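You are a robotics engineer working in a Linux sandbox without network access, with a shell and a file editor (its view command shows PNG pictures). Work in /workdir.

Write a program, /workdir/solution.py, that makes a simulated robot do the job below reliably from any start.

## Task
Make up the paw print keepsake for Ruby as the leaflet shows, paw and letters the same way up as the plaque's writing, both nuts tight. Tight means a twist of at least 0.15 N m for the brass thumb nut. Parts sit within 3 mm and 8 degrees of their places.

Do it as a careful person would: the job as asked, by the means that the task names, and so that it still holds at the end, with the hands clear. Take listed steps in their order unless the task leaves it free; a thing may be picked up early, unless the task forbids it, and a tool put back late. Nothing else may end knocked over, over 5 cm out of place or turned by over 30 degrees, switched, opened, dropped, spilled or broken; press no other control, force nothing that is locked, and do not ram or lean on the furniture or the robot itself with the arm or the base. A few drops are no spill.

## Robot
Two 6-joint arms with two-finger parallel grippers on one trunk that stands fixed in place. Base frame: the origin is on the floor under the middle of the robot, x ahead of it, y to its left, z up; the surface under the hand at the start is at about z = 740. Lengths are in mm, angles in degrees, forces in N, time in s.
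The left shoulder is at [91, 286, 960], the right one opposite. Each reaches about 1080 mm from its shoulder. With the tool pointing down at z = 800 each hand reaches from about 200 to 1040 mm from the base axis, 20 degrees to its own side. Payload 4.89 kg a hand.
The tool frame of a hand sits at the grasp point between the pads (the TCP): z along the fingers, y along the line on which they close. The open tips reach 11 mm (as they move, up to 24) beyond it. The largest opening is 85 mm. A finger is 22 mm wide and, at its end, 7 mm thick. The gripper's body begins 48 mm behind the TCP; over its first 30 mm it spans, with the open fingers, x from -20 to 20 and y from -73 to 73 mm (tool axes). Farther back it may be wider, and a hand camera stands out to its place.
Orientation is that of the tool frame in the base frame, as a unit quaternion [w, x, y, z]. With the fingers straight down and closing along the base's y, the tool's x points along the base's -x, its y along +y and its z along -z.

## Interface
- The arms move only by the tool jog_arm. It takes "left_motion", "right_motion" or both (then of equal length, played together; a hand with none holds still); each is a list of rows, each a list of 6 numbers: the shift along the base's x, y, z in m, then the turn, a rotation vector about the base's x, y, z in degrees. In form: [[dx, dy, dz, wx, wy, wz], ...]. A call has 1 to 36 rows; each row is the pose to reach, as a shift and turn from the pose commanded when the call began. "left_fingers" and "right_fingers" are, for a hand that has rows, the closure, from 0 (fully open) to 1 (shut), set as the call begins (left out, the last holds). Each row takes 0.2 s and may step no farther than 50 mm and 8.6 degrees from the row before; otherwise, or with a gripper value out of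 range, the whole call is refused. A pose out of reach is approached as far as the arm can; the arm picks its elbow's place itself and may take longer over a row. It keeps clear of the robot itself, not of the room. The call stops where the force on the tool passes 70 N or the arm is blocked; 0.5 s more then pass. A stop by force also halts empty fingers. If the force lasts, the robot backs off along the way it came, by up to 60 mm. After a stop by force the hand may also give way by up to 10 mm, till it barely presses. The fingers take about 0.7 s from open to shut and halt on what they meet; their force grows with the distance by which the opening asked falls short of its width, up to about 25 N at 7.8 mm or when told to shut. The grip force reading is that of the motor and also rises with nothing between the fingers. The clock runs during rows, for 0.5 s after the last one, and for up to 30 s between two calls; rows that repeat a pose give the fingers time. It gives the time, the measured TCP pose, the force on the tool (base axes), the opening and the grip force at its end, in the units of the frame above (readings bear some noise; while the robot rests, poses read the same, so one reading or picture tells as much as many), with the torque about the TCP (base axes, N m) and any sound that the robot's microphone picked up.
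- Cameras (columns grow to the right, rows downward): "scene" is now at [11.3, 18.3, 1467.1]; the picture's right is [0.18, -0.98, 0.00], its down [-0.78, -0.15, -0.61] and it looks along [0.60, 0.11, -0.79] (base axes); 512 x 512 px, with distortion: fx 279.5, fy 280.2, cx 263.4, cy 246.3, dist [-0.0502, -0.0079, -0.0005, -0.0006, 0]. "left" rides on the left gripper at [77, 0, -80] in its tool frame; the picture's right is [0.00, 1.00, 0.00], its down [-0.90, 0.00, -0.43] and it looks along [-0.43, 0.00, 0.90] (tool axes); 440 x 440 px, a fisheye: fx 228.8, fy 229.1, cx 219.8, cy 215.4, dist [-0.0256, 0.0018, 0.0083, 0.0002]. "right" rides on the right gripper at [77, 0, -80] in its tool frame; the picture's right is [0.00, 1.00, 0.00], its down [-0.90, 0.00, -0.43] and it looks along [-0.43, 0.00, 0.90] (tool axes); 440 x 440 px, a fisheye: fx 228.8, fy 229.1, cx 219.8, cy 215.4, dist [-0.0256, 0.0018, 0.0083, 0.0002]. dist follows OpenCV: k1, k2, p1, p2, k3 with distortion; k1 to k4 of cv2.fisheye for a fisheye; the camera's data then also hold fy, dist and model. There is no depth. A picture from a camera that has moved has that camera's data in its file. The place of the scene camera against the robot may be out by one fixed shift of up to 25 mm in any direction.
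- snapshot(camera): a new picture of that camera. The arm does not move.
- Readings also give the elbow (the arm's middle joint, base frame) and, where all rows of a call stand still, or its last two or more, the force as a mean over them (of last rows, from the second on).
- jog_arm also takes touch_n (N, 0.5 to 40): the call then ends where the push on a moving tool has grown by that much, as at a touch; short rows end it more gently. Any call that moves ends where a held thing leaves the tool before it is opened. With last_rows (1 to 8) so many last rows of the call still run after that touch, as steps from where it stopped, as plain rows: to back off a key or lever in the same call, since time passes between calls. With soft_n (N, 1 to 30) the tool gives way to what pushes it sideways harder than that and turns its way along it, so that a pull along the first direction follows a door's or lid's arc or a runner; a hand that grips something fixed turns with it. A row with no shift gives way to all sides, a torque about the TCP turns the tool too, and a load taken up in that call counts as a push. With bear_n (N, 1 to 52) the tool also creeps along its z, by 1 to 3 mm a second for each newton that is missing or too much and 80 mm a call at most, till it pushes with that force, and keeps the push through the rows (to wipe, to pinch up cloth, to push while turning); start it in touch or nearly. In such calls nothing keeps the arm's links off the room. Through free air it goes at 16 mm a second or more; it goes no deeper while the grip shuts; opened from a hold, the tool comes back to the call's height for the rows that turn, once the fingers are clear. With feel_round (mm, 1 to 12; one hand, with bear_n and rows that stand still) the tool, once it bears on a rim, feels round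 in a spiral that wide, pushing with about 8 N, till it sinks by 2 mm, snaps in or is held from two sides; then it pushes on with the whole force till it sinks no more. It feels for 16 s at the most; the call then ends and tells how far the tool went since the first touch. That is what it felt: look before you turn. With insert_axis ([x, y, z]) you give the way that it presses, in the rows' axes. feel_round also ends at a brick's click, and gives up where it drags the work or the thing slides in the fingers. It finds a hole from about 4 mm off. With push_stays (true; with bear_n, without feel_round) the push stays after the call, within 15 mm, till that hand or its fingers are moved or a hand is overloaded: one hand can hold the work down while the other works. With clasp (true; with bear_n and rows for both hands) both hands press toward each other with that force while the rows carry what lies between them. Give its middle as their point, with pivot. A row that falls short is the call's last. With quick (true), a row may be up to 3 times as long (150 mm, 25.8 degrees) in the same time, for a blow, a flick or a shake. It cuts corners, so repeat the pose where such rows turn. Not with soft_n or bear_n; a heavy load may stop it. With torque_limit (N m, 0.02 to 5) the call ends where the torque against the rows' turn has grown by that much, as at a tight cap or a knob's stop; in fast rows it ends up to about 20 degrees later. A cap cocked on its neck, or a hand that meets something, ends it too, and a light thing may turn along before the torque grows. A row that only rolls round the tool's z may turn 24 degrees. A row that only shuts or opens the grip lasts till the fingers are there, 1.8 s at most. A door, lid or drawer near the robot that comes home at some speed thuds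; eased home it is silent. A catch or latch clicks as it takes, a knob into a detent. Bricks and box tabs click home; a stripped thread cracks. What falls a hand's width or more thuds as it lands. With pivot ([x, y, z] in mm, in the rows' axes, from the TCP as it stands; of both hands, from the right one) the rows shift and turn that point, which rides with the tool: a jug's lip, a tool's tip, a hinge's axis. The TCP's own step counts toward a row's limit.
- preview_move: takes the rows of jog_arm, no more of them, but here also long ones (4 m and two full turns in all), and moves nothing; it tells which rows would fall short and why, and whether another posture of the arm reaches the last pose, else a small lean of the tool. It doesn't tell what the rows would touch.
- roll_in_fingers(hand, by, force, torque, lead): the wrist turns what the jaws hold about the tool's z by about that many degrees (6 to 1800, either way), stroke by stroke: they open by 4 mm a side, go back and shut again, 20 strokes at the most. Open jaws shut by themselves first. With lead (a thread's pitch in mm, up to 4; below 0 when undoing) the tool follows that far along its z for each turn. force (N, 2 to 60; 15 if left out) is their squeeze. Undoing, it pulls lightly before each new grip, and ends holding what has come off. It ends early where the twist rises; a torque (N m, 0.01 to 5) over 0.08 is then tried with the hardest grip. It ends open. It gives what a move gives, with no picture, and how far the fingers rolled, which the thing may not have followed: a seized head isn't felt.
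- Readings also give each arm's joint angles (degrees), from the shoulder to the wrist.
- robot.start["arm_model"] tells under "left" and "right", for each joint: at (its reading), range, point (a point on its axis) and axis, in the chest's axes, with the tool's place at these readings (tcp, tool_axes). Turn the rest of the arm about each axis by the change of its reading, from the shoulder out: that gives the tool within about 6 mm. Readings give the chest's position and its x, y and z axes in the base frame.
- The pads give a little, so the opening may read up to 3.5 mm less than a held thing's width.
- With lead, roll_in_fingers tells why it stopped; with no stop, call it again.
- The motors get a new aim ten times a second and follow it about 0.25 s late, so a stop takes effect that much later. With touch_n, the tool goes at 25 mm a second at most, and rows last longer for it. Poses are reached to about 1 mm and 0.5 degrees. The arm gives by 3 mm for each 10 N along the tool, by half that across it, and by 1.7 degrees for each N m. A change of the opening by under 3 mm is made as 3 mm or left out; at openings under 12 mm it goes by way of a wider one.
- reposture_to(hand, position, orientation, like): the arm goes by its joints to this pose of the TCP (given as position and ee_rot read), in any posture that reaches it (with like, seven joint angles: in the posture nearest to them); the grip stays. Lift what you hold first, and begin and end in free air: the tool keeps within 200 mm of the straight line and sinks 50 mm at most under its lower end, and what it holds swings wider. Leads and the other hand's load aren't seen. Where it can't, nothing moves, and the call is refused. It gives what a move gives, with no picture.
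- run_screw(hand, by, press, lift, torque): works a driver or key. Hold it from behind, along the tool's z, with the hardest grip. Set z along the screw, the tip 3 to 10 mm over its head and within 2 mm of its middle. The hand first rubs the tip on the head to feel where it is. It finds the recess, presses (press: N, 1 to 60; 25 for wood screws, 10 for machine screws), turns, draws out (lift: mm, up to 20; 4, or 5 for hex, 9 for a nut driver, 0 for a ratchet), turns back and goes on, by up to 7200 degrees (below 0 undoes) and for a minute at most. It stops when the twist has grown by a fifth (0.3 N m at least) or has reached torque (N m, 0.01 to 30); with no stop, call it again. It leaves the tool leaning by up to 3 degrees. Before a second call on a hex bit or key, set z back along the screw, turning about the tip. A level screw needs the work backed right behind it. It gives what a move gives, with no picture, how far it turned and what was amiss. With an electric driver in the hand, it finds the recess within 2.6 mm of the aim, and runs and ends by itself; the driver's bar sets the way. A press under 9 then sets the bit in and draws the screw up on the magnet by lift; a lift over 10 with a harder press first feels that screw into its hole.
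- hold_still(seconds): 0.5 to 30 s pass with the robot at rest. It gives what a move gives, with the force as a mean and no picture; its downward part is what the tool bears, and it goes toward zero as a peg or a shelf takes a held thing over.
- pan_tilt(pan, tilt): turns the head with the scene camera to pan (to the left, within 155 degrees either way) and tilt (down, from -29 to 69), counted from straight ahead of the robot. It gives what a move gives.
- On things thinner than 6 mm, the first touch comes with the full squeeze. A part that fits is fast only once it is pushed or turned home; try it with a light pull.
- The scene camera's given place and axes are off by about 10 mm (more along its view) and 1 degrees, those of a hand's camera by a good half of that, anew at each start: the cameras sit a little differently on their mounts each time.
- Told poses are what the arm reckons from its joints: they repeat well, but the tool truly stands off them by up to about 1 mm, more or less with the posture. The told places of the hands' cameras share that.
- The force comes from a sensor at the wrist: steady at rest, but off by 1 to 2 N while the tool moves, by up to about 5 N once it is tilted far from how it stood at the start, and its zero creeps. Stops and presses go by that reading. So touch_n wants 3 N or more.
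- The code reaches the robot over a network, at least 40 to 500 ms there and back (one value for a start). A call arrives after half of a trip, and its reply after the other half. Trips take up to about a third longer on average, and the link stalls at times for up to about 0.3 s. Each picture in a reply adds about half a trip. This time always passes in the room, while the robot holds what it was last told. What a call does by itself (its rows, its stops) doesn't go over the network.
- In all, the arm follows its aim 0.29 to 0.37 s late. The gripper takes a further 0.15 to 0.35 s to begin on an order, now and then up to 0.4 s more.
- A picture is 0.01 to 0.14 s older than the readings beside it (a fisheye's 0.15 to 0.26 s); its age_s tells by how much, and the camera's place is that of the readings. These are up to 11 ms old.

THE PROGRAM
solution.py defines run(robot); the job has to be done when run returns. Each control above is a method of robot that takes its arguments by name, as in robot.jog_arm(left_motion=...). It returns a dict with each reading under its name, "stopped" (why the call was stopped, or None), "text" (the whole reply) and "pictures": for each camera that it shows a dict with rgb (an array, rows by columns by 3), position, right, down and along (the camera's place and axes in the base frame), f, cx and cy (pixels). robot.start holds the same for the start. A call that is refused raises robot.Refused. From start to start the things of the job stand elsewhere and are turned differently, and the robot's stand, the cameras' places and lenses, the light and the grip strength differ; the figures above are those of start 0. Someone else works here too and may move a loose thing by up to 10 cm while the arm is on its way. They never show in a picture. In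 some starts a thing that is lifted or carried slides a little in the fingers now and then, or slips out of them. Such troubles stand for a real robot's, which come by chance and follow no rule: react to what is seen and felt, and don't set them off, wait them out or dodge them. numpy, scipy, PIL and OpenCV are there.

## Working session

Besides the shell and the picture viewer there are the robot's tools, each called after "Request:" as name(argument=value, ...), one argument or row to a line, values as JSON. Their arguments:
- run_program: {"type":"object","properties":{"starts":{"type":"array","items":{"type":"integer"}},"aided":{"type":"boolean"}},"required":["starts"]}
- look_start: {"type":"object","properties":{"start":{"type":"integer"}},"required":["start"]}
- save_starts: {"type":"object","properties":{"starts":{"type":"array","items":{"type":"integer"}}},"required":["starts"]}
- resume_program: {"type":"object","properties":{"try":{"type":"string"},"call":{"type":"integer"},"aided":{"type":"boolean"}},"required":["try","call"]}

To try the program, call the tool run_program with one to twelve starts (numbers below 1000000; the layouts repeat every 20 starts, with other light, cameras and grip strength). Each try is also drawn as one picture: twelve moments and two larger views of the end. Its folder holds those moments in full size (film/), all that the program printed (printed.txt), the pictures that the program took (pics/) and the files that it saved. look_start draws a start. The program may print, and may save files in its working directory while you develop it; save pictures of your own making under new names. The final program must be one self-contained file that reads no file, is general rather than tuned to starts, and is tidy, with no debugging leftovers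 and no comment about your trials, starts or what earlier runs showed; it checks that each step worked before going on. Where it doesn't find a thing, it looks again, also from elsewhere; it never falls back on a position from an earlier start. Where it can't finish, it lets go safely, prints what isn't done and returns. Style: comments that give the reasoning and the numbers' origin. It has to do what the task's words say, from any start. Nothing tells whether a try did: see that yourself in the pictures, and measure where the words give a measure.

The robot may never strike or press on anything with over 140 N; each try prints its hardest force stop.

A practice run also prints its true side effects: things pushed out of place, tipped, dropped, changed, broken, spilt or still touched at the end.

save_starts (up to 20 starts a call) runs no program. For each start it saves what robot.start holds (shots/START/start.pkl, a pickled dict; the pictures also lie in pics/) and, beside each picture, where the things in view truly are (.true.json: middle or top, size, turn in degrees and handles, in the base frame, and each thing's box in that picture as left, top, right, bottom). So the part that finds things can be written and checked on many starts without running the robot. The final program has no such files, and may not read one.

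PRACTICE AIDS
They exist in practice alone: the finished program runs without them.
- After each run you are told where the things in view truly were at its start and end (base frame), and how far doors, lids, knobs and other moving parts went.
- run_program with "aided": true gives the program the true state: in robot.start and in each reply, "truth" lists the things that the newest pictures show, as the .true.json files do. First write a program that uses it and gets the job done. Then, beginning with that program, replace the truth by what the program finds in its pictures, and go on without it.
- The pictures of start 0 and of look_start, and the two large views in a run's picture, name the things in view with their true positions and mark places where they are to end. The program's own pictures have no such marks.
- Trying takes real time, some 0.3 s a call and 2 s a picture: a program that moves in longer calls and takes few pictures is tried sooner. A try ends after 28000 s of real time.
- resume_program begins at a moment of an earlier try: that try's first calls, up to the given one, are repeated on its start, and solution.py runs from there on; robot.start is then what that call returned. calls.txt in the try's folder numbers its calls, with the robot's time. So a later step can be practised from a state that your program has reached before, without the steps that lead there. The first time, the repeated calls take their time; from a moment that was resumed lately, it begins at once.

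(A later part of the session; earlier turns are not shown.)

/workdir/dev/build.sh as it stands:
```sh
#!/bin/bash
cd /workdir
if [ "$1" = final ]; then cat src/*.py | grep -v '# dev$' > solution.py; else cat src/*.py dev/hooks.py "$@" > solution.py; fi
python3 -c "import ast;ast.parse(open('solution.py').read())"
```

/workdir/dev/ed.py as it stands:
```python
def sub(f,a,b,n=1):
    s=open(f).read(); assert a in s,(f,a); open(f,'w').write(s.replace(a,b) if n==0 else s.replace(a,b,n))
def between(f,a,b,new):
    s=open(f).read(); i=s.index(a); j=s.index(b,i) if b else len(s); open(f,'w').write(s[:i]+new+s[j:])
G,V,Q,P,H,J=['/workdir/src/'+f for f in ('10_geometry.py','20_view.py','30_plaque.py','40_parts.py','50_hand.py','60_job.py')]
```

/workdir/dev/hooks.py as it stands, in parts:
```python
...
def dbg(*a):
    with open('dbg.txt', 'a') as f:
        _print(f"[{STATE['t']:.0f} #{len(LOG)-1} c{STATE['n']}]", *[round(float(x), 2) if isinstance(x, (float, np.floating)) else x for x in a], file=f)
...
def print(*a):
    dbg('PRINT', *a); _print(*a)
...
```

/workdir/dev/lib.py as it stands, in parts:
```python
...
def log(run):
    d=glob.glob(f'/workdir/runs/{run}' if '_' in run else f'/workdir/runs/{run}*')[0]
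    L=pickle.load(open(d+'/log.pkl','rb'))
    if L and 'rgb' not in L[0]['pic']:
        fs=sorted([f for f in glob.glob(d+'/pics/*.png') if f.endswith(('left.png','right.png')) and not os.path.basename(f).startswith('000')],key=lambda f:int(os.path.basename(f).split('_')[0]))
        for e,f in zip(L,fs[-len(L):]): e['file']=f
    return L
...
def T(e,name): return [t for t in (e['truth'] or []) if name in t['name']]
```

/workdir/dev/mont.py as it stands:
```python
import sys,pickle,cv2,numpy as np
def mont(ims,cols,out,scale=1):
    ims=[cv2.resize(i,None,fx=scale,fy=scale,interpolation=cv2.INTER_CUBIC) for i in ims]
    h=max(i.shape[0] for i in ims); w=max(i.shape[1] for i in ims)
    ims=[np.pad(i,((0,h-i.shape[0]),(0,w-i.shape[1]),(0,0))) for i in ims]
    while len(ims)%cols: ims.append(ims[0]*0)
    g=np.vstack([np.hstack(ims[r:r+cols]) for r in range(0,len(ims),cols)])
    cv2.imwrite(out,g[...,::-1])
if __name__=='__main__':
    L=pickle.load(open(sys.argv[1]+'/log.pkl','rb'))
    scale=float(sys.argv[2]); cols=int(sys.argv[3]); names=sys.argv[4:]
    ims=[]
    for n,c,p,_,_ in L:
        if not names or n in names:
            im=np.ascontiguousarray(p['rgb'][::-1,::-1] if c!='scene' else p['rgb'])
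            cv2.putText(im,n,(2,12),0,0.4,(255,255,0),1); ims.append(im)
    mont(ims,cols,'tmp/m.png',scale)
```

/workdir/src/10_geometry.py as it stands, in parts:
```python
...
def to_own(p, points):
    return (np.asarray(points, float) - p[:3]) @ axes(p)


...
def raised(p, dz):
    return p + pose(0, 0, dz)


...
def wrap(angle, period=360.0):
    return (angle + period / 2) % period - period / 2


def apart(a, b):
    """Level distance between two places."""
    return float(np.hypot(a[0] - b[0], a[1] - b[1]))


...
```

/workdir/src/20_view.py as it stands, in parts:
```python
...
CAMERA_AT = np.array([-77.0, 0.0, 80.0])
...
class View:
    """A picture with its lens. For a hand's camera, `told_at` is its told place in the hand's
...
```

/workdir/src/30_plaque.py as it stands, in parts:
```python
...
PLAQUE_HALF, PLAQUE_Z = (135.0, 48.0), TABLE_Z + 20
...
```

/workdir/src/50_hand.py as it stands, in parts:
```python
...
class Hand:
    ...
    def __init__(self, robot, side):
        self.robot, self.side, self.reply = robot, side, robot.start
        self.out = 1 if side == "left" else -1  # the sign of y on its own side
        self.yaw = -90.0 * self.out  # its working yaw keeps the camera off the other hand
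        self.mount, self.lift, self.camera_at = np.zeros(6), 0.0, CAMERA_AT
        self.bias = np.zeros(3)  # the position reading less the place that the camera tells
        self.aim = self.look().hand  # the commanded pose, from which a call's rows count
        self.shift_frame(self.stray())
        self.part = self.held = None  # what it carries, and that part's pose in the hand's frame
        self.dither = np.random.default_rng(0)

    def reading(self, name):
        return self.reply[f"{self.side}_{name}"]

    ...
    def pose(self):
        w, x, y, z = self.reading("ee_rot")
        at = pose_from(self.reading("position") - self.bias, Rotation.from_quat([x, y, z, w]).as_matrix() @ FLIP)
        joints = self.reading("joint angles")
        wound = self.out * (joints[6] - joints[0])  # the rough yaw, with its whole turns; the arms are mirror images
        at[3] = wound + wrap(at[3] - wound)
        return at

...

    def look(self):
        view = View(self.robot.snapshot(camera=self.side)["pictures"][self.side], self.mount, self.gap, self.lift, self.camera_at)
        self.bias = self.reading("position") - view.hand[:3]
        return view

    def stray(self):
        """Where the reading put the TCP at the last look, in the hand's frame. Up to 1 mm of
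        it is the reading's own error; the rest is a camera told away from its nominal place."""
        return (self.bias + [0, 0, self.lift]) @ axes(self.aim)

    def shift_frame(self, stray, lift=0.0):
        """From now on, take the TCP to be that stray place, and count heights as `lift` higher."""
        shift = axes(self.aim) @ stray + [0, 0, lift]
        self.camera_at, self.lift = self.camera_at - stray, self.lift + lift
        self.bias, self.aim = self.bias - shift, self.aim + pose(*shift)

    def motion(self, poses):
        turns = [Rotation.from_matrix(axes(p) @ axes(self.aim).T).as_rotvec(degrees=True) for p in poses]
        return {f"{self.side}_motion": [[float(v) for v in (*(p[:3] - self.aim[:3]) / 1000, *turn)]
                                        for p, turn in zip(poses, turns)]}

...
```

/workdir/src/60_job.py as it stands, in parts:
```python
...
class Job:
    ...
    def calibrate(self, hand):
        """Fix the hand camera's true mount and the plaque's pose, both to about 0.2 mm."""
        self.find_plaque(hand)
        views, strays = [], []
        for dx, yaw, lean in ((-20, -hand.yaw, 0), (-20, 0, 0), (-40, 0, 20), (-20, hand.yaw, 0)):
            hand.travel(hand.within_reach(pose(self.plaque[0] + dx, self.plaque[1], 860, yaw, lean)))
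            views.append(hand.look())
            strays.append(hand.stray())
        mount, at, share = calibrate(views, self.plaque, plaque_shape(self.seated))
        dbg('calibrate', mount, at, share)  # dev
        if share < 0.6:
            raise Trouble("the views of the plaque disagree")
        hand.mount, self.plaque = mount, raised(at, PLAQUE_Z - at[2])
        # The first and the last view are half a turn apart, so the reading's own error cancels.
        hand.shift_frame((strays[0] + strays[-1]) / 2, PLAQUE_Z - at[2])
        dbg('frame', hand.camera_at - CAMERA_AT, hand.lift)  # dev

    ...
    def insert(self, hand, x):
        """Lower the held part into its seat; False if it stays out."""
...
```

```bash
cd /workdir; cat > tmp/e.py <<'EOF'
exec(open('dev/ed.py').read())
sub(H,"""        self.mount, self.lift, self.camera_at = np.zeros(6), 0.0, CAMERA_AT
""","""        self.mount, self.lift, self.camera_at = np.zeros(6), 0.0, CAMERA_AT  # see View
""")
sub(H,"""        self.aim = self.look().hand  # the commanded pose, from which a call's rows count
        self.shift_frame(self.stray())
""","""        self.aim = self.pose  # the commanded pose, from which a call's rows count
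""")
between(H,"    def look(self):","    def motion(",'''    def look(self):
        """Take a picture. The hand's poses then count in the frame of that view."""
        picture = self.robot.snapshot(camera=self.side)["pictures"][self.side]
        view = View(picture, self.mount, self.gap, self.lift, self.camera_at)
        bias = self.reading("position") - view.hand[:3]
        self.aim, self.bias = self.aim + pose(*(self.bias - bias)), bias
        return view

''')
sub(J,"            strays.append(hand.stray())\n","            strays.append(to_own(raised(views[-1].hand, -hand.lift), hand.reading(\"position\")))\n")
between(J,"        hand.mount, self.plaque = mount","        dbg('frame'","""        self.plaque = raised(at, PLAQUE_Z - at[2])
        hand.mount, hand.lift = mount, hand.lift + PLAQUE_Z - at[2]
        # A camera may be told some mm off its nominal place in the hand. The position reading shows
        # that; its own error of 1 mm cancels between the first view and the last, half a turn apart.
        hand.camera_at = hand.camera_at - (strays[0] + strays[-1]) / 2
""")
EOF
python3 tmp/e.py; dev/build.sh; sed -n '/def calibrate(self/,/def track_plaque/p' src/60_job.py
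```

```text
    def calibrate(self, hand):
        """Fix the hand camera's true mount and the plaque's pose, both to about 0.2 mm."""
        self.find_plaque(hand)
        views, strays = [], []
        for dx, yaw, lean in ((-20, -hand.yaw, 0), (-20, 0, 0), (-40, 0, 20), (-20, hand.yaw, 0)):
            hand.travel(hand.within_reach(pose(self.plaque[0] + dx, self.plaque[1], 860, yaw, lean)))
            views.append(hand.look())
            strays.append(to_own(raised(views[-1].hand, -hand.lift), hand.reading("position")))
        mount, at, share = calibrate(views, self.plaque, plaque_shape(self.seated))
        dbg('calibrate', mount, at, share)  # dev
        if share < 0.6:
            raise Trouble("the views of the plaque disagree")
        self.plaque = raised(at, PLAQUE_Z - at[2])
        hand.mount, hand.lift = mount, hand.lift + PLAQUE_Z - at[2]
        # A camera may be told some mm off its nominal place in the hand. The position reading shows
        # that; its own error of 1 mm cancels between the first view and the last, half a turn apart.
        hand.camera_at = hand.camera_at - (strays[0] + strays[-1]) / 2
        dbg('frame', hand.camera_at - CAMERA_AT, hand.lift)  # dev

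    def track_plaque(self, view, in_the_way):
```

Request:
run_program(
  starts=[349,5004,5006,5017,353,360],
  aided=true,
)

```text
start 349: the program ran to its end; ended at 1314 s after 581 calls; force stops 0; side effects: none; picture: runs/042_start349/film.png
truly, at the start (base frame, mm): oak plaque middle [826.0, 123.0, 767.0], turned 37.0 degrees; paw cast middle [903.0, 423.0, 752.0], turned -88.0 degrees; red letter block middle [792.0, 319.0, 753.0], turned -80.0 degrees; yellow letter block middle [792.0, 441.0, 753.0], turned -94.0 degrees; green letter block middle [901.0, 325.0, 753.0], turned -98.0 degrees; blue letter block middle [819.0, 380.0, 753.0], turned -83.0 degrees; acrylic pane middle [919.0, -198.0, 758.0], turned -89.0 degrees; spacer sleeve middle [810.0, -105.0, 752.0], turned -89.0 degrees; spacer sleeve middle [812.0, -165.0, 752.0], turned -89.0 degrees; brass thumb nut middle [813.0, -230.0, 751.0], turned -89.0 degrees; brass thumb nut middle [815.0, -292.0, 751.0], turned -89.0 degrees; keepsake parts tray middle [857.0, -199.0, 747.0], turned -89.0 degrees; keepsake parts tray middle [849.0, 381.0, 746.0], turned -88.0 degrees
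truly, at the end (base frame, mm): oak plaque middle [572.0, 70.0, 767.0], turned -95.0 degrees; paw cast middle [579.0, 136.0, 761.0], turned -95.0 degrees; red letter block middle [574.0, 81.0, 762.0], turned -95.0 degrees; yellow letter block middle [571.0, 51.0, 762.0], turned -95.0 degrees; green letter block middle [568.0, 20.0, 762.0], turned -95.0 degrees; blue letter block middle [565.0, -11.0, 762.0], turned -95.0 degrees; acrylic pane middle [572.0, 70.0, 780.0], turned -95.0 degrees; spacer sleeve middle [562.0, -43.0, 768.0], turned 105.0 degrees; spacer sleeve middle [583.0, 184.0, 768.0], turned -94.0 degrees; brass thumb nut middle [561.0, -43.0, 791.0], turned -124.0 degrees; brass thumb nut middle [583.0, 184.0, 791.0], turned -161.0 degrees; teal t-shirt middle [684.0, 696.0, 786.0], its own corners (two of the hem, then the upper outer ends) [[641.0, 597.0, 742.0], [660.0, 630.0, 741.0], [724.0, 599.0, 770.0], [710.0, 600.0, 744.0]], the middle of its top edge [706.0, 755.0, 819.0], 13% lying open
Try 1 of 16: the right hand was stopped in row 9 (right hand): the held thing left the tool; the commanded pose is now the measured one.
The right nut holds 0.18 N m.
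The left nut holds 0.24 N m.
The keepsake is made up and both nuts are tight.

start 5004: the program ran to its end; ended at 1232 s after 570 calls; force stops 0; side effects: none; picture: runs/042_start5004/film.png
truly, at the start (base frame, mm): oak plaque middle [806.0, 120.0, 767.0], turned -13.0 degrees; paw cast middle [905.0, 420.0, 752.0], turned -90.0 degrees; red letter block middle [790.0, 320.0, 753.0], turned -82.0 degrees; yellow letter block middle [795.0, 442.0, 753.0], turned -96.0 degrees; green letter block middle [900.0, 322.0, 753.0], turned -100.0 degrees; blue letter block middle [820.0, 380.0, 753.0], turned -85.0 degrees; acrylic pane middle [920.0, -202.0, 758.0], turned -89.0 degrees; spacer sleeve middle [811.0, -109.0, 752.0], turned -89.0 degrees; spacer sleeve middle [812.0, -169.0, 752.0], turned -89.0 degrees; brass thumb nut middle [814.0, -234.0, 751.0], turned -89.0 degrees; brass thumb nut middle [815.0, -296.0, 751.0], turned -89.0 degrees; keepsake parts tray middle [850.0, 380.0, 746.0], turned -90.0 degrees; keepsake parts tray middle [858.0, -203.0, 747.0], turned -89.0 degrees; teal t-shirt middle [684.0, 696.0, 786.0], its own corners (two of the hem, then the upper outer ends) [[641.0, 597.0, 742.0], [660.0, 630.0, 741.0], [724.0, 599.0, 770.0], [710.0, 600.0, 744.0]], the middle of its top edge [706.0, 755.0, 819.0], 13% lying open
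truly, at the end (base frame, mm): oak plaque middle [557.0, 69.0, 767.0], turned -93.0 degrees; paw cast middle [560.0, 134.0, 761.0], turned -92.0 degrees; red letter block middle [558.0, 80.0, 762.0], turned -93.0 degrees; yellow letter block middle [557.0, 49.0, 762.0], turned -93.0 degrees; green letter block middle [555.0, 18.0, 762.0], turned -93.0 degrees; blue letter block middle [553.0, -13.0, 762.0], turned -93.0 degrees; acrylic pane middle [557.0, 69.0, 780.0], turned -93.0 degrees; spacer sleeve middle [552.0, -45.0, 768.0], turned 89.0 degrees; spacer sleeve middle [562.0, 183.0, 768.0], turned -72.0 degrees; brass thumb nut middle [551.0, -45.0, 791.0], turned -122.0 degrees; brass thumb nut middle [563.0, 183.0, 791.0], turned -129.0 degrees; teal t-shirt middle [684.0, 696.0, 786.0], its own corners (two of the hem, then the upper outer ends) [[641.0, 597.0, 742.0], [660.0, 630.0, 741.0], [724.0, 599.0, 770.0], [710.0, 600.0, 744.0]], the middle of its top edge [706.0, 755.0, 819.0], 13% lying open
The right nut holds 0.20 N m.
The left nut holds 0.20 N m.
The keepsake is made up and both nuts are tight.

start 5006: the program ran to its end; ended at 1317 s after 569 calls; force stops 0; side effects: none; picture: runs/042_start5006/film.png
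truly, at the start (base frame, mm): oak plaque middle [874.0, 54.0, 767.0], turned 155.0 degrees; paw cast middle [955.0, 420.0, 752.0], turned -90.0 degrees; red letter block middle [840.0, 320.0, 753.0], turned -82.0 degrees; yellow letter block middle [845.0, 442.0, 753.0], turned -96.0 degrees; green letter block middle [950.0, 322.0, 753.0], turned -100.0 degrees; blue letter block middle [870.0, 380.0, 753.0], turned -85.0 degrees; acrylic pane middle [957.0, -220.0, 758.0], turned -85.0 degrees; spacer sleeve middle [842.0, -135.0, 752.0], turned -85.0 degrees; spacer sleeve middle [847.0, -194.0, 752.0], turned -85.0 degrees; brass thumb nut middle [853.0, -259.0, 751.0], turned -85.0 degrees; brass thumb nut middle [858.0, -321.0, 751.0], turned -85.0 degrees; keepsake parts tray middle [900.0, 380.0, 746.0], turned -90.0 degrees; keepsake parts tray middle [895.0, -225.0, 747.0], turned -85.0 degrees; teal t-shirt middle [734.0, 696.0, 786.0], its own corners (two of the hem, then the upper outer ends) [[691.0, 597.0, 742.0], [710.0, 630.0, 741.0], [774.0, 599.0, 770.0], [760.0, 600.0, 744.0]], the middle of its top edge [756.0, 755.0, 819.0], 13% lying open
truly, at the end (base frame, mm): oak plaque middle [605.0, 71.0, 767.0], turned -92.0 degrees; paw cast middle [607.0, 137.0, 761.0], turned -92.0 degrees; red letter block middle [606.0, 83.0, 762.0], turned -92.0 degrees; yellow letter block middle [605.0, 52.0, 762.0], turned -92.0 degrees; green letter block middle [604.0, 21.0, 762.0], turned -92.0 degrees; blue letter block middle [603.0, -10.0, 762.0], turned -92.0 degrees; acrylic pane middle [604.0, 72.0, 780.0], turned -92.0 degrees; spacer sleeve middle [601.0, -43.0, 768.0], turned 2.0 degrees; spacer sleeve middle [609.0, 186.0, 768.0], turned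 -86.0 degrees; brass thumb nut middle [601.0, -43.0, 791.0], turned -119.0 degrees; brass thumb nut middle [608.0, 185.0, 791.0], turned -149.0 degrees; teal t-shirt middle [734.0, 696.0, 786.0], its own corners (two of the hem, then the upper outer ends) [[691.0, 597.0, 742.0], [710.0, 630.0, 741.0], [774.0, 599.0, 770.0], [760.0, 600.0, 744.0]], the middle of its top edge [756.0, 755.0, 819.0], 13% lying open
The right nut holds 0.19 N m.
The left nut holds 0.22 N m.
The keepsake is made up and both nuts are tight.

start 5017: the program ran to its end; ended at 1314 s after 567 calls; force stops 0; side effects: none; picture: runs/042_start5017/film.png
truly, at the start (base frame, mm): oak plaque middle [842.0, 153.0, 767.0], turned -162.0 degrees; paw cast middle [905.0, 420.0, 752.0], turned -90.0 degrees; red letter block middle [790.0, 320.0, 753.0], turned -82.0 degrees; yellow letter block middle [795.0, 442.0, 753.0], turned -96.0 degrees; green letter block middle [900.0, 322.0, 753.0], turned -100.0 degrees; blue letter block middle [820.0, 380.0, 753.0], turned -85.0 degrees; acrylic pane middle [921.0, -188.0, 758.0], turned -90.0 degrees; spacer sleeve middle [814.0, -93.0, 752.0], turned -90.0 degrees; spacer sleeve middle [814.0, -153.0, 752.0], turned -90.0 degrees; brass thumb nut middle [814.0, -218.0, 751.0], turned -90.0 degrees; brass thumb nut middle [814.0, -280.0, 751.0], turned -90.0 degrees; keepsake parts tray middle [850.0, 380.0, 746.0], turned -90.0 degrees; keepsake parts tray middle [859.0, -188.0, 747.0], turned -90.0 degrees
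truly, at the end (base frame, mm): oak plaque middle [587.0, 70.0, 767.0], turned -93.0 degrees; paw cast middle [590.0, 136.0, 761.0], turned -93.0 degrees; red letter block middle [588.0, 82.0, 762.0], turned -93.0 degrees; yellow letter block middle [586.0, 51.0, 762.0], turned -93.0 degrees; green letter block middle [585.0, 20.0, 762.0], turned -93.0 degrees; blue letter block middle [583.0, -11.0, 762.0], turned -93.0 degrees; acrylic pane middle [587.0, 70.0, 780.0], turned -93.0 degrees; spacer sleeve middle [581.0, -43.0, 768.0], turned 87.0 degrees; spacer sleeve middle [592.0, 185.0, 768.0], turned -93.0 degrees; brass thumb nut middle [593.0, 184.0, 791.0], turned -130.0 degrees; brass thumb nut middle [581.0, -43.0, 791.0], turned -124.0 degrees; teal t-shirt middle [684.0, 696.0, 786.0], its own corners (two of the hem, then the upper outer ends) [[641.0, 597.0, 742.0], [660.0, 630.0, 741.0], [724.0, 599.0, 770.0], [710.0, 600.0, 744.0]], the middle of its top edge [706.0, 755.0, 819.0], 13% lying open
The right nut holds 0.20 N m.
The left nut holds 0.23 N m.
The keepsake is made up and both nuts are tight.

start 353: the program ran to its end; ended at 1753 s after 720 calls; force stops 0; side effects: none; picture: runs/042_start353/film.png
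truly, at the start (base frame, mm): oak plaque middle [884.0, 10.0, 767.0], turned 119.0 degrees; paw cast middle [905.0, 320.0, 752.0], turned -90.0 degrees; red letter block middle [790.0, 220.0, 753.0], turned -82.0 degrees; yellow letter block middle [795.0, 342.0, 753.0], turned -96.0 degrees; green letter block middle [900.0, 222.0, 753.0], turned -100.0 degrees; blue letter block middle [820.0, 280.0, 753.0], turned -85.0 degrees; acrylic pane middle [907.0, -330.0, 758.0], turned -99.0 degrees; spacer sleeve middle [816.0, -220.0, 752.0], turned -99.0 degrees; spacer sleeve middle [807.0, -279.0, 752.0], turned -99.0 degrees; brass thumb nut middle [797.0, -344.0, 751.0], turned -99.0 degrees; brass thumb nut middle [788.0, -405.0, 751.0], turned -99.0 degrees; keepsake parts tray middle [846.0, -321.0, 747.0], turned -99.0 degrees
truly, at the end (base frame, mm): oak plaque middle [519.0, -19.0, 767.0], turned -98.0 degrees; paw cast middle [528.0, 47.0, 761.0], turned -97.0 degrees; red letter block middle [520.0, -7.0, 762.0], turned -98.0 degrees; yellow letter block middle [516.0, -38.0, 762.0], turned -98.0 degrees; green letter block middle [511.0, -69.0, 762.0], turned -98.0 degrees; blue letter block middle [507.0, -100.0, 762.0], turned -98.0 degrees; acrylic pane middle [519.0, -18.0, 780.0], turned -98.0 degrees; spacer sleeve middle [504.0, -132.0, 768.0], turned 71.0 degrees; spacer sleeve middle [535.0, 94.0, 768.0], turned -107.0 degrees; brass thumb nut middle [503.0, -132.0, 791.0], turned -138.0 degrees; brass thumb nut middle [535.0, 94.0, 791.0], turned -123.0 degrees; teal t-shirt middle [684.0, 596.0, 786.0], its own corners (two of the hem, then the upper outer ends) [[641.0, 497.0, 742.0], [660.0, 530.0, 741.0], [724.0, 499.0, 770.0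], [710.0, 500.0, 744.0]], the middle of its top edge [706.0, 655.0, 819.0], 13% lying open
Try 1 of 16: the thumb nut does not hold its twist.
The right nut holds 0.20 N m.
The left nut holds 0.18 N m.
The keepsake is made up and both nuts are tight.

start 360: the program ran to its end; ended at 1410 s after 565 calls; force stops 0; side effects: none; picture: runs/042_start360/film.png
truly, at the start (base frame, mm): oak plaque middle [848.0, 162.0, 767.0], turned -7.0 degrees; paw cast middle [905.0, 520.0, 752.0], turned -90.0 degrees; red letter block middle [790.0, 420.0, 753.0], turned -82.0 degrees; yellow letter block middle [795.0, 542.0, 753.0], turned -96.0 degrees; green letter block middle [900.0, 422.0, 753.0], turned -100.0 degrees; blue letter block middle [820.0, 480.0, 753.0], turned -85.0 degrees; acrylic pane middle [901.0, -121.0, 758.0], turned -89.0 degrees; spacer sleeve middle [793.0, -27.0, 752.0], turned -89.0 degrees; spacer sleeve middle [794.0, -87.0, 752.0], turned -89.0 degrees; brass thumb nut middle [794.0, -152.0, 751.0], turned -89.0 degrees; brass thumb nut middle [795.0, -214.0, 751.0], turned -89.0 degrees; keepsake parts tray middle [839.0, -122.0, 747.0], turned -89.0 degrees; keepsake parts tray middle [850.0, 480.0, 746.0], turned -90.0 degrees
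truly, at the end (base frame, mm): oak plaque middle [559.0, 67.0, 767.0], turned -92.0 degrees; paw cast middle [561.0, 133.0, 761.0], turned -91.0 degrees; red letter block middle [560.0, 79.0, 762.0], turned -92.0 degrees; yellow letter block middle [559.0, 48.0, 762.0], turned -92.0 degrees; green letter block middle [558.0, 17.0, 762.0], turned -92.0 degrees; blue letter block middle [557.0, -14.0, 762.0], turned -92.0 degrees; acrylic pane middle [559.0, 67.0, 780.0], turned -92.0 degrees; spacer sleeve middle [556.0, -47.0, 768.0], turned 90.0 degrees; spacer sleeve middle [562.0, 182.0, 768.0], turned -92.0 degrees; brass thumb nut middle [555.0, -47.0, 791.0], turned -122.0 degrees; brass thumb nut middle [562.0, 181.0, 791.0], turned -117.0 degrees; teal t-shirt middle [684.0, 796.0, 786.0], its own corners (two of the hem, then the upper outer ends) [[641.0, 697.0, 742.0], [660.0, 730.0, 741.0], [724.0, 699.0, 770.0], [710.0, 700.0, 744.0]], the middle of its top edge [706.0, 855.0, 819.0], 13% lying open
The right nut holds 0.18 N m.
The left nut holds 0.20 N m.
The keepsake is made up and both nuts are tight.
```

```bash
cd /workdir; for d in runs/042_*; do echo "== $d"; grep -E "frame|PRINT Try|STOP|SOUND" $d/dbg.txt | cut -c1-140; echo "resyncs $(grep -c resync $d/dbg.txt) felt $(grep -c felt $d/dbg.txt) twists $(grep -c twist $d/dbg.txt)"; done; grep -E "twist" runs/042_start353/dbg.txt | cut -c1-130
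```

```text
== runs/042_start349
[33 #5 c16] frame [ 1.45 -0.02 -2.9 ] -0.12
[84 #11 c38] frame [ 1.42 -0.07 -2.68] 0.46
[347 #51 c199] frame [-0.05 -0.16 -0.15] 1.48
[399 #56 c222] STOP jog_arm stopped in row 3 (right hand): it sank and bears again, or is held from two sides; the commanded pose is now the
[451 #62 c251] STOP jog_arm stopped in row 3 (right hand): it sank and bears again, or is held from two sides; the commanded pose is now the
[487 #67 c272] STOP jog_arm stopped in row 9 (right hand): the held thing left the tool; the commanded pose is now the measured one
[487 #67 c272] PRINT Try 1 of 16: the right hand was stopped in row 9 (right hand): the held thing left the tool; the commanded pose is now 
resyncs 1 felt 3 twists 8
== runs/042_start353
[39 #5 c16] frame [-0.23  0.02 -0.14] 0.78
[98 #11 c39] frame [ 0.12  0.07 -0.13] 0.72
[411 #51 c194] frame [ 0.16  0.27 -0.08] 0.29
[528 #62 c248] STOP jog_arm stopped in row 3 (right hand): it sank and bears again, or is held from two sides; the commanded pose is now the
[1466 #93 c580] PRINT Try 1 of 16: the thumb nut does not hold its twist.
resyncs 1 felt 2 twists 15
== runs/042_start360
[36 #5 c16] frame [ 0.09 -0.03 -0.26] 0.29
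[89 #11 c38] frame [-0.02  0.08 -0.21] -0.38
[397 #51 c201] frame [-0.02 -0.15 -0.12] 0.41
resyncs 2 felt 2 twists 8
== runs/042_start5004
[32 #5 c16] frame [ 0.07 -0.25 -0.18] -0.38
[78 #11 c38] frame [ 0.03 -0.19 -0.02] 1.12
[336 #51 c204] frame [-3.8   0.04 -1.94] 0.51
resyncs 2 felt 1 twists 8
== runs/042_start5006
[34 #5 c16] frame [ 0.84  0.15 -1.91] 0.61
[84 #11 c38] frame [ 0.84  0.14 -2.01] -0.04
[364 #51 c203] frame [ 0.19  0.11 -0.16] -0.11
resyncs 1 felt 1 twists 8
== runs/042_start5017
[34 #5 c16] frame [ 1.02 -0.32 -2.48] 0.46
[85 #11 c38] frame [ 1.29  0.04 -2.5 ] 1.02
[366 #51 c201] frame [ 0.29 -0.18 -0.11] 1.47
resyncs 2 felt 1 twists 8
[854 #78 c334] screw 720 0.1 [  -0.12    0.22   -1.71 -121.66    0.68   -0.29] 507.0 40.4 the twist at the wrist rose to the torqu
[1120 #89 c388] screw 720 0.1 [-0.84 -0.62  0.47 57.93 -0.33  0.25] 527.0 39.6 the twist at the wrist rose to the torque asked for
[1214 #93 c433] twist [0, 15, 21, 16, 10, 7, 3, 7, 14, 14, 12, 7, 3, 5, 14, 19, 8, 8] 0.05
[1250 #93 c454] twist [6, 0, 18, 17, 15, 8, 4, -2, 16, 18, 14, 7, 8, 0, 19, 22, 12, 12] 0.03
[1285 #93 c475] twist [7, -2, 15, 18, 14, 10, 5, 0, 13, 25, 18, 10, 5, 3, 5, 3, 7, 6] 0.03
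[1320 #93 c496] twist [-1, 13, 10, 8, 7, 6, 6, 10, 9, 8, 7, 9, 8, 9, 9, 13, 10, 8] 0.03
[1356 #93 c517] twist [15, 10, 5, 9, 22, 20, 10, 12, 7, 8, 22, 12, 10, 13, 12, 14, 15, 14] 0.02
[1393 #93 c538] twist [14, 9, 7, 7, 21, 17, 12, 11, 5, 7, 14, 8, 11, 5, 3, 1, 9, 16] 0.03
[1430 #93 c559] twist [6, 5, 6, 5, 8, 8, 10, 17, 8, 8, 8, 11, 9, 16, 9, 8, 2, -2] 0.05
[1466 #93 c580] twist [24, 18, 14, 8, 5, 0, 22, 12, 14, 8, 4, 2, 22, 14, 13, 11, 6, -2] 0.04
[1466 #93 c580] PRINT Try 1 of 16: the thumb nut does not hold its twist.
[1560 #96 c624] twist [23, 19, 16, 11, 6, -2, 24, 20, 15, 10, 6, -4, 23, 19, 15, 8, 4, 1] 0.04
[1596 #96 c645] twist [20, 20, 15, 11, 5, -4, 10, 20, 13, 9, 4, 0, 21, 18, 3, 10, -5, 1] 0.02
[1688 #99 c689] twist [13, 19, 25, 19, 15, 10, 9, 0, 19, 18, 13, 14, 7, -1, 19, 25, 16, 10] 0.0
[1725 #99 c710] twist [10, 3, 12, 12, 18, 12, 9, 6, 8, 21, 16, 13, 11, 5, 5, 24, 22, 6] 0.0
```

```bash
cd /workdir; sed -n '/screw 720.*527/,$p' runs/042_start353/dbg.txt | head -12 | cut -c1-140; sed -n 404,416p runs/042_start353/calls.txt; ls dev; cat > dev/nutyaw.py <<'EOF'
import sys; sys.path.insert(0,'dev')
from lib import *
for r in sys.argv[1:]:
    print(r)
    L=log(r)
    for i,e in enumerate(L):
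        ns=[t for t in T(e,'thumb') if t['centre'][2]>785]; p=T(e,'plaque')
        if ns and p and e['name'] in('inspect','tighten','come_over'): print(' ',i,e['name'],e['call'],[(t['centre'],round(wrap(t['yaw']-p[0]['yaw'])),t.get('foot_top_z')) for t in ns])
EOF
python3 dev/nutyaw.py 042_start353 042_start360
```

```text
[1120 #89 c388] screw 720 0.1 [-0.84 -0.62  0.47 57.93 -0.33  0.25] 527.0 39.6 the twist at the wrist rose to the torque asked for
[1130 #90 c393] track [-0.75 -1.25 -0.46] 0.96
[1130 #90 c393] follow nut 0.82
[1130 #90 c393] seated nut [-0.44 -0.21  0.    0.   -0.    0.  ]
[1141 #91 c397] track [ 0.67 -0.23  0.03] 0.93
[1153 #92 c401] track [-0.63  0.77 -0.48] 0.88
[1176 #93 c410] follow nut 0.9
[1176 #93 c410] nut [-0.25  0.95]
[1214 #93 c433] twist [0, 15, 21, 16, 10, 7, 3, 7, 14, 14, 12, 7, 3, 5, 14, 19, 8, 8] 0.05
[1250 #93 c454] twist [6, 0, 18, 17, 15, 8, 4, -2, 16, 18, 14, 7, 8, 0, 19, 22, 12, 12] 0.03
[1285 #93 c475] twist [7, -2, 15, 18, 14, 10, 5, 0, 13, 25, 18, 10, 5, 3, 5, 3, 7, 6] 0.03
[1320 #93 c496] twist [-1, 13, 10, 8, 7, 6, 6, 10, 9, 8, 7, 9, 8, 9, 9, 13, 10, 8] 0.03
404 1160.8 s jog_arm
405 1164.5 s jog_arm
406 1166.6 s jog_arm
407 1168.3 s jog_arm
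408 1173.7 s jog_arm
409 1176.0 s jog_arm
410 1176.5 s snapshot
411 1179.1 s jog_arm
412 1182.2 s jog_arm
413 1183.8 s jog_arm
414 1185.9 s jog_arm
415 1187.4 s jog_arm
416 1188.8 s jog_arm
base.py
bias.py
build.sh
cam.py
drop.py
e1.py
e10.py
e11.py
e12.py
e13.py
e14.py
e15.py
e2.py
e3.py
e4.py
e5.py
e6.py
e7.py
e8.py
e9.py
ed.py
exp_twist.py
exp_twist2.py
hooks.py
lib.py
mont.py
mounts.py
nasty.py
nasty2.py
pics.py
reach.py
sum.sh
t1.py
t10.py
t11.py
t12.py
t13.py
t14.py
t15.py
t16.py
t17.py
t18.py
t19.py
t2.py
t20.py
t21.py
t22.py
t23.py
t24.py
t25.py
t26.py
t27.py
t28.py
t29.py
t3.py
t30.py
t31.py
t32.py
t33.py
t34.py
t349.py
t35.py
t36.py
t37.py
t4.py
t5.py
t6.py
t7.py
t8.py
t9.py
t_cal.py
t_drop.py
t_drop2.py
t_drop3.py
t_loc.py
t_pane.py
t_pane2.py
t_pane3.py
t_scene.py
t_scene2.py
t_scene3.py
t_slide.py
t_slide2.py
t_track.py
tbias.py
042_start353
  76 come_over 306 [([531.0, 72.0, 808.0], -9, [801.0, 815.0])]
  78 come_over 313 [([531.0, 99.0, 808.0], -9, [801.0, 815.0])]
  79 inspect 339 [([532.0, 99.0, 791.0], -11, [784.0, 798.0])]
  80 come_over 341 [([532.0, 99.0, 791.0], -11, [784.0, 798.0])]
  82 come_over 345 [([532.0, 99.0, 791.0], -11, [784.0, 798.0])]
  87 come_over 363 [([511.0, -102.0, 807.0], 171, [800.0, 815.0]), ([532.0, 99.0, 791.0], -11, [784.0, 798.0])]
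  89 come_over 370 [([506.0, -128.0, 808.0], 171, [800.0, 815.0]), ([532.0, 99.0, 791.0], -11, [784.0, 798.0])]
  90 inspect 393 [([506.0, -128.0, 791.0], 163, [784.0, 798.0]), ([533.0, 98.0, 791.0], -10, [784.0, 798.0])]
  91 come_over 397 [([506.0, -128.0, 791.0], 163, [784.0, 798.0]), ([533.0, 98.0, 791.0], -10, [784.0, 798.0])]
  92 come_over 401 [([506.0, -128.0, 791.0], 163, [784.0, 798.0]), ([533.0, 98.0, 791.0], -10, [784.0, 798.0])]
  93 tighten 410 [([506.0, -128.0, 791.0], 163, [784.0, 798.0]), ([533.0, 98.0, 791.0], -10, [784.0, 798.0])]
  94 come_over 588 [([505.0, -130.0, 791.0], -41, [784.0, 798.0]), ([534.0, 96.0, 791.0], -10, [784.0, 798.0])]
  95 come_over 592 [([505.0, -130.0, 791.0], -41, [784.0, 798.0]), ([534.0, 96.0, 791.0], -10, [784.0, 798.0])]
  96 tighten 601 [([505.0, -130.0, 791.0], -41, [784.0, 798.0]), ([534.0, 96.0, 791.0], -10, [784.0, 798.0])]
  97 come_over 653 [([505.0, -131.0, 791.0], -40, [784.0, 798.0]), ([535.0, 95.0, 791.0], -8, [784.0, 798.0])]
  98 come_over 657 [([505.0, -131.0, 791.0], -40, [784.0, 798.0]), ([535.0, 95.0, 791.0], -8, [784.0, 798.0])]
  99 tighten 666 [([505.0, -131.0, 791.0], -40, [784.0, 798.0]), ([535.0, 95.0, 791.0], -8, [784.0, 798.0])]
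042_start360
  76 come_over 309 [([557.0, 155.0, 809.0], 1, [801.0, 816.0])]
  78 come_over 316 [([558.0, 183.0, 809.0], 1, [801.0, 816.0])]
  79 inspect 340 [([559.0, 183.0, 791.0], 0, [784.0, 798.0])]
  84 come_over 358 [([558.0, -18.0, 808.0], -179, [801.0, 816.0]), ([559.0, 183.0, 791.0], 0, [784.0, 798.0])]
  86 come_over 365 [([556.0, -46.0, 808.0], -179, [800.0, 815.0]), ([559.0, 183.0, 791.0], 0, [784.0, 798.0])]
  87 inspect 387 [([556.0, -46.0, 791.0], -179, [784.0, 798.0]), ([561.0, 182.0, 791.0], 0, [784.0, 798.0])]
  88 come_over 391 [([556.0, -46.0, 791.0], -179, [784.0, 798.0]), ([561.0, 182.0, 791.0], 0, [784.0, 798.0])]
  89 come_over 395 [([556.0, -46.0, 791.0], -179, [784.0, 798.0]), ([561.0, 182.0, 791.0], 0, [784.0, 798.0])]
  90 tighten 404 [([556.0, -46.0, 791.0], -179, [784.0, 798.0]), ([561.0, 182.0, 791.0], 0, [784.0, 798.0])]
  91 come_over 498 [([557.0, -47.0, 791.0], -31, [784.0, 798.0]), ([562.0, 181.0, 791.0], -1, [784.0, 798.0])]
  92 come_over 502 [([557.0, -47.0, 791.0], -31, [784.0, 798.0]), ([562.0, 181.0, 791.0], -1, [784.0, 798.0])]
  93 tighten 511 [([557.0, -47.0, 791.0], -31, [784.0, 798.0]), ([562.0, 181.0, 791.0], -1, [784.0, 798.0])]
```

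```bash
cd /workdir; for s in 042_start360 042_start349 042_start5004 042_start5006 039_start340 039_start345; do echo "== $s"; grep -E "twist|nut holds" runs/$s/dbg.txt | grep -v screw | cut -d' ' -f4- | cut -c1-100; done; cat dev/exp_twist2.py | head -40
```

```text
== 042_start360
twist [16, 6, -2, 13, 18, 5, 1, 1, 3, 5, 5, 6, 5, 6, 7, 5, 6, 8] 0.01
twist [7, 4, 6, 6, 9, 7, 5, 7, 10, 9, 9, 8, 10, 10, 12, 12, 13, 13] 0.02
twist [16, 14, 14, 18, 17, 18, 19, 21, 20, 24, 24, 16, 13, 6, 5, 25, 25, 20] 0.0
twist [0, 6, 0, 27, 24, 20, 12, 6, 5, 27, 22, 17, 13, 8, 3, 25, 25, 19] 0.0
PRINT The right nut holds 0.18 N m.
twist [19, 9, 8, 7, 20, 21, 16, 20, 17, 12, 7, 1, 23, 22, 19, 13, 9, 6] 0.0
twist [12, 19, 17, 21, 11, 9, 2, 18, 20, 21, 15, 8, -1, 15, 25, 21, 18, 12] 0.0
PRINT The left nut holds 0.20 N m.
== 042_start349
twist [6, 11, 26, 20, 11, 27, 12, 7, 9, 9, 9, 8, 7, 4, 11, 9, 12, 8] -0.02
twist [9, 7, 9, 9, 8, 10, 9, 10, 11, 9, 14, 13, 12, 14, 12, 13, 14, 14] 0.0
twist [15, 17, 15, 15, 18, 18, 19, 18, 18, 19, 49, 40, 32, 20, 12, 28, 52, 38] 0.0
twist [30, 25, 4, 27, 50, 42, 32, 21, 12, 24, 53, 42, 30, 21, 4, 28, 54, 41] 0.0
PRINT The right nut holds 0.18 N m.
twist [17, 21, 27, 14, 19, 13, 11, 12, 17, 23, 24, 20, 23, 26, 14, 15, 3, 20] 0.06
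twist [30, 28, 22, 25, 22, 21, 15, 23, 27, 37, 26, 28, 22, 25, 17, 21, 19, 21] 0.01
PRINT The left nut holds 0.24 N m.
== 042_start5004
twist [13, 9, 7, 6, 20, 2, 1, 1, 4, 0, 5, 3, 5, 4, 6, 4, 3, 5] 0.02
twist [5, 7, 5, 7, 5, 6, 8, 8, 10, 11, 11, 12, 8, 9, 11, 11, 13, 12] 0.02
twist [13, 15, 18, 19, 20, 18, 18, 18, 20, 34, 30, 21, 14, 8, 12, 33, 28, 5] 0.0
twist [16, 5, 10, 36, 20, 24, 13, 6, 11, 33, 27, 22, 13, 5, 10, 34, 29, 23] 0.0
PRINT The right nut holds 0.20 N m.
twist [13, 18, 7, -1, 16, 23, 20, 16, 15, 19, 13, 6, 3, 21, 21, 10, 18, 11] 0.04
twist [9, 11, 29, 21, 24, 24, 17, 8, 15, 18, 25, 21, 19, 7, -1, 19, 23, 17] 0.0
PRINT The left nut holds 0.20 N m.
== 042_start5006
twist [22, 12, 6, 26, -1, 4, -2, 5, 6, 6, 6, 6, 5, 7, 8, 5, 4, 9] 0.01
twist [8, 7, 8, 8, 8, 9, 7, 8, 10, 9, 10, 12, 12, 12, 11, 11, 12, 14] 0.02
twist [17, 17, 19, 19, 17, 18, 19, 23, 21, 53, 40, 29, 20, 0, 30, 53, 38, 17] 0.0
twist [18, 5, 29, 55, 35, 27, 11, 1, 30, 55, 36, 23, 18, 4, 23, 53, 37, 29] 0.0
PRINT The right nut holds 0.19 N m.
twist [19, 7, 20, 24, 20, 26, 25, 24, 19, 21, 20, 22, 12, 14, 16, 16, 16, 28] -0.02
twist [18, 24, 14, -3, 24, 24, 24, 24, 11, 16, 14, 4, 16, 13, 13, 19, 10, 22] 0.0
PRINT The left nut holds 0.22 N m.
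== 039_start340
twist [17, 18, 6, 5, 4, 6, 5, 5, 3, 5, 2, 5, 7, 8, 6, 9, 9, 7] 0.02
twist [20, 8, 12, 8, 10, 11, 10, 11, 12, 12, 13, 12, 12, 16, 15, 9, 17, 17] 0.01
twist [16, 15, 15, 18, 17, 18, 18, 19, 22, 30, 46, 36, 26, 19, 10, 33, 44, 37] 0.02
twist [27, 20, 9, 38, 50, 41, 31, 20, 8, 33, 45, 39, 30, 20, 10, 38, 45, 39] 0.0
PRINT The right nut holds 0.18 N m.
twist [22, 27, 21, 22, 24, 16, 14, 24, 26, 16, 21, 18, 20, 17, 22, 19, 19, 29] 0.02
twist [29, 24, 20, 22, 24, 22, 16, 21, 25, 26, 27, 27, 2, 17, 7, 22, 21, 21] 0.0
PRINT The left nut holds 0.22 N m.
== 039_start345
twist [-3, 22, 17, 16, 13, 3, -3, 19, 20, 14, 12, 8, -2, 13, 20, 14, 11, 8] 0.03
twist [0, 15, 22, 20, 11, 8, 3, 10, 24, 15, 13, 7, 2, 12, 21, 15, 12, 5] 0.02
PRINT The right nut holds 0.20 N m.
twist [17, 22, 19, 11, 9, 6, 2, 17, 17, 12, 11, 4, -1, 16, 16, 18, 11, 4] 0.06
twist [-2, 16, 18, 13, 10, 6, -3, 14, 24, 14, 12, 5, -3, 13, 21, 17, 11, 8] 0.07
twist [3, 15, 22, 17, 14, 10, 4, 13, 23, 19, 13, 7, 3, 7, 20, 1, 7, 5] 0.05
PRINT The left nut holds 0.18 N m.
import numpy as np
def run(robot):
    out=open('exp.txt','w')
    last={}; tot={'right':207,'left':0}
    def nuts():
        s=robot.snapshot(camera='scene')
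        tr=s['truth']+robot.snapshot(camera='right')['truth']+robot.snapshot(camera='left')['truth']
        n=sorted([t for t in tr if 'nut' in t['name']],key=lambda t:t['centre'][1]); p=[t for t in tr if 'plaque' in t['name']][0]
        for side,t in (('right',n[0]),('left',n[-1])):
            a=t['yaw']-p['yaw']
            if side in last: tot[side]+=(last[side]-a+180)%360-180
            last[side]=a
        return n
    def jog(side,rows,f=None):
        return robot.jog_arm(**{side+'_motion':[[0,0,0,0,0,a] if np.isscalar(a) else a for a in rows]},**({} if f is None else {side+'_fingers':f}))
    def line(side,d,n):
        return jog(side,[[float(x) for x in np.array(d)*min(1,(i+1)/n)] for i in range(n+2)])
    n=nuts()
    r=jog('right',[0]*3,1-74/85); r=line('right',[0,0,.04,0,0,0],4); r=jog('right',[0]*3,.5)
    q=r['right_joint angles']; yaw=q[0]-q[6]
    p=np.array(r['right_position']); d=np.array(n[0]['centre'][:2])-p[:2]
    print('yaw',yaw,p,d,file=out)
    r=line('right',[d[0]/1000,d[1]/1000,0,0,0,120-yaw],12)
    r=line('right',[0,0,(810-r['right_position'][2])/1000,0,0,0],8)
    print(r['right_position'],r['right_force'],file=out)
    at={'right':0,'left':0}
    for side in at: jog(side,[0]*3,1-30/85)
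    for k,(side,s,count) in enumerate(PLAN):
        want=0 if s>0 else -90
        jog(side,[0]*3,0.5)
        if want!=at[side]: line(side,[0,0,0,0,0,want-at[side]],6); at[side]=want
        zero=jog(side,[0]*3)[side+'_torque'][2]
        r=jog(side,[0]*3,1.0)
        tq=[]
        for i in range(count):
            r=jog(side,[-2.5*s,-5*s,-5*s]); tq.append(int(round(100*(r[side+'_torque'][2]-zero))))
        at[side]-=5*count*s
        jog(side,[0]*3,1-31/85)
        nuts()
        print(side,s,tot,tq,file=out,flush=True)
```

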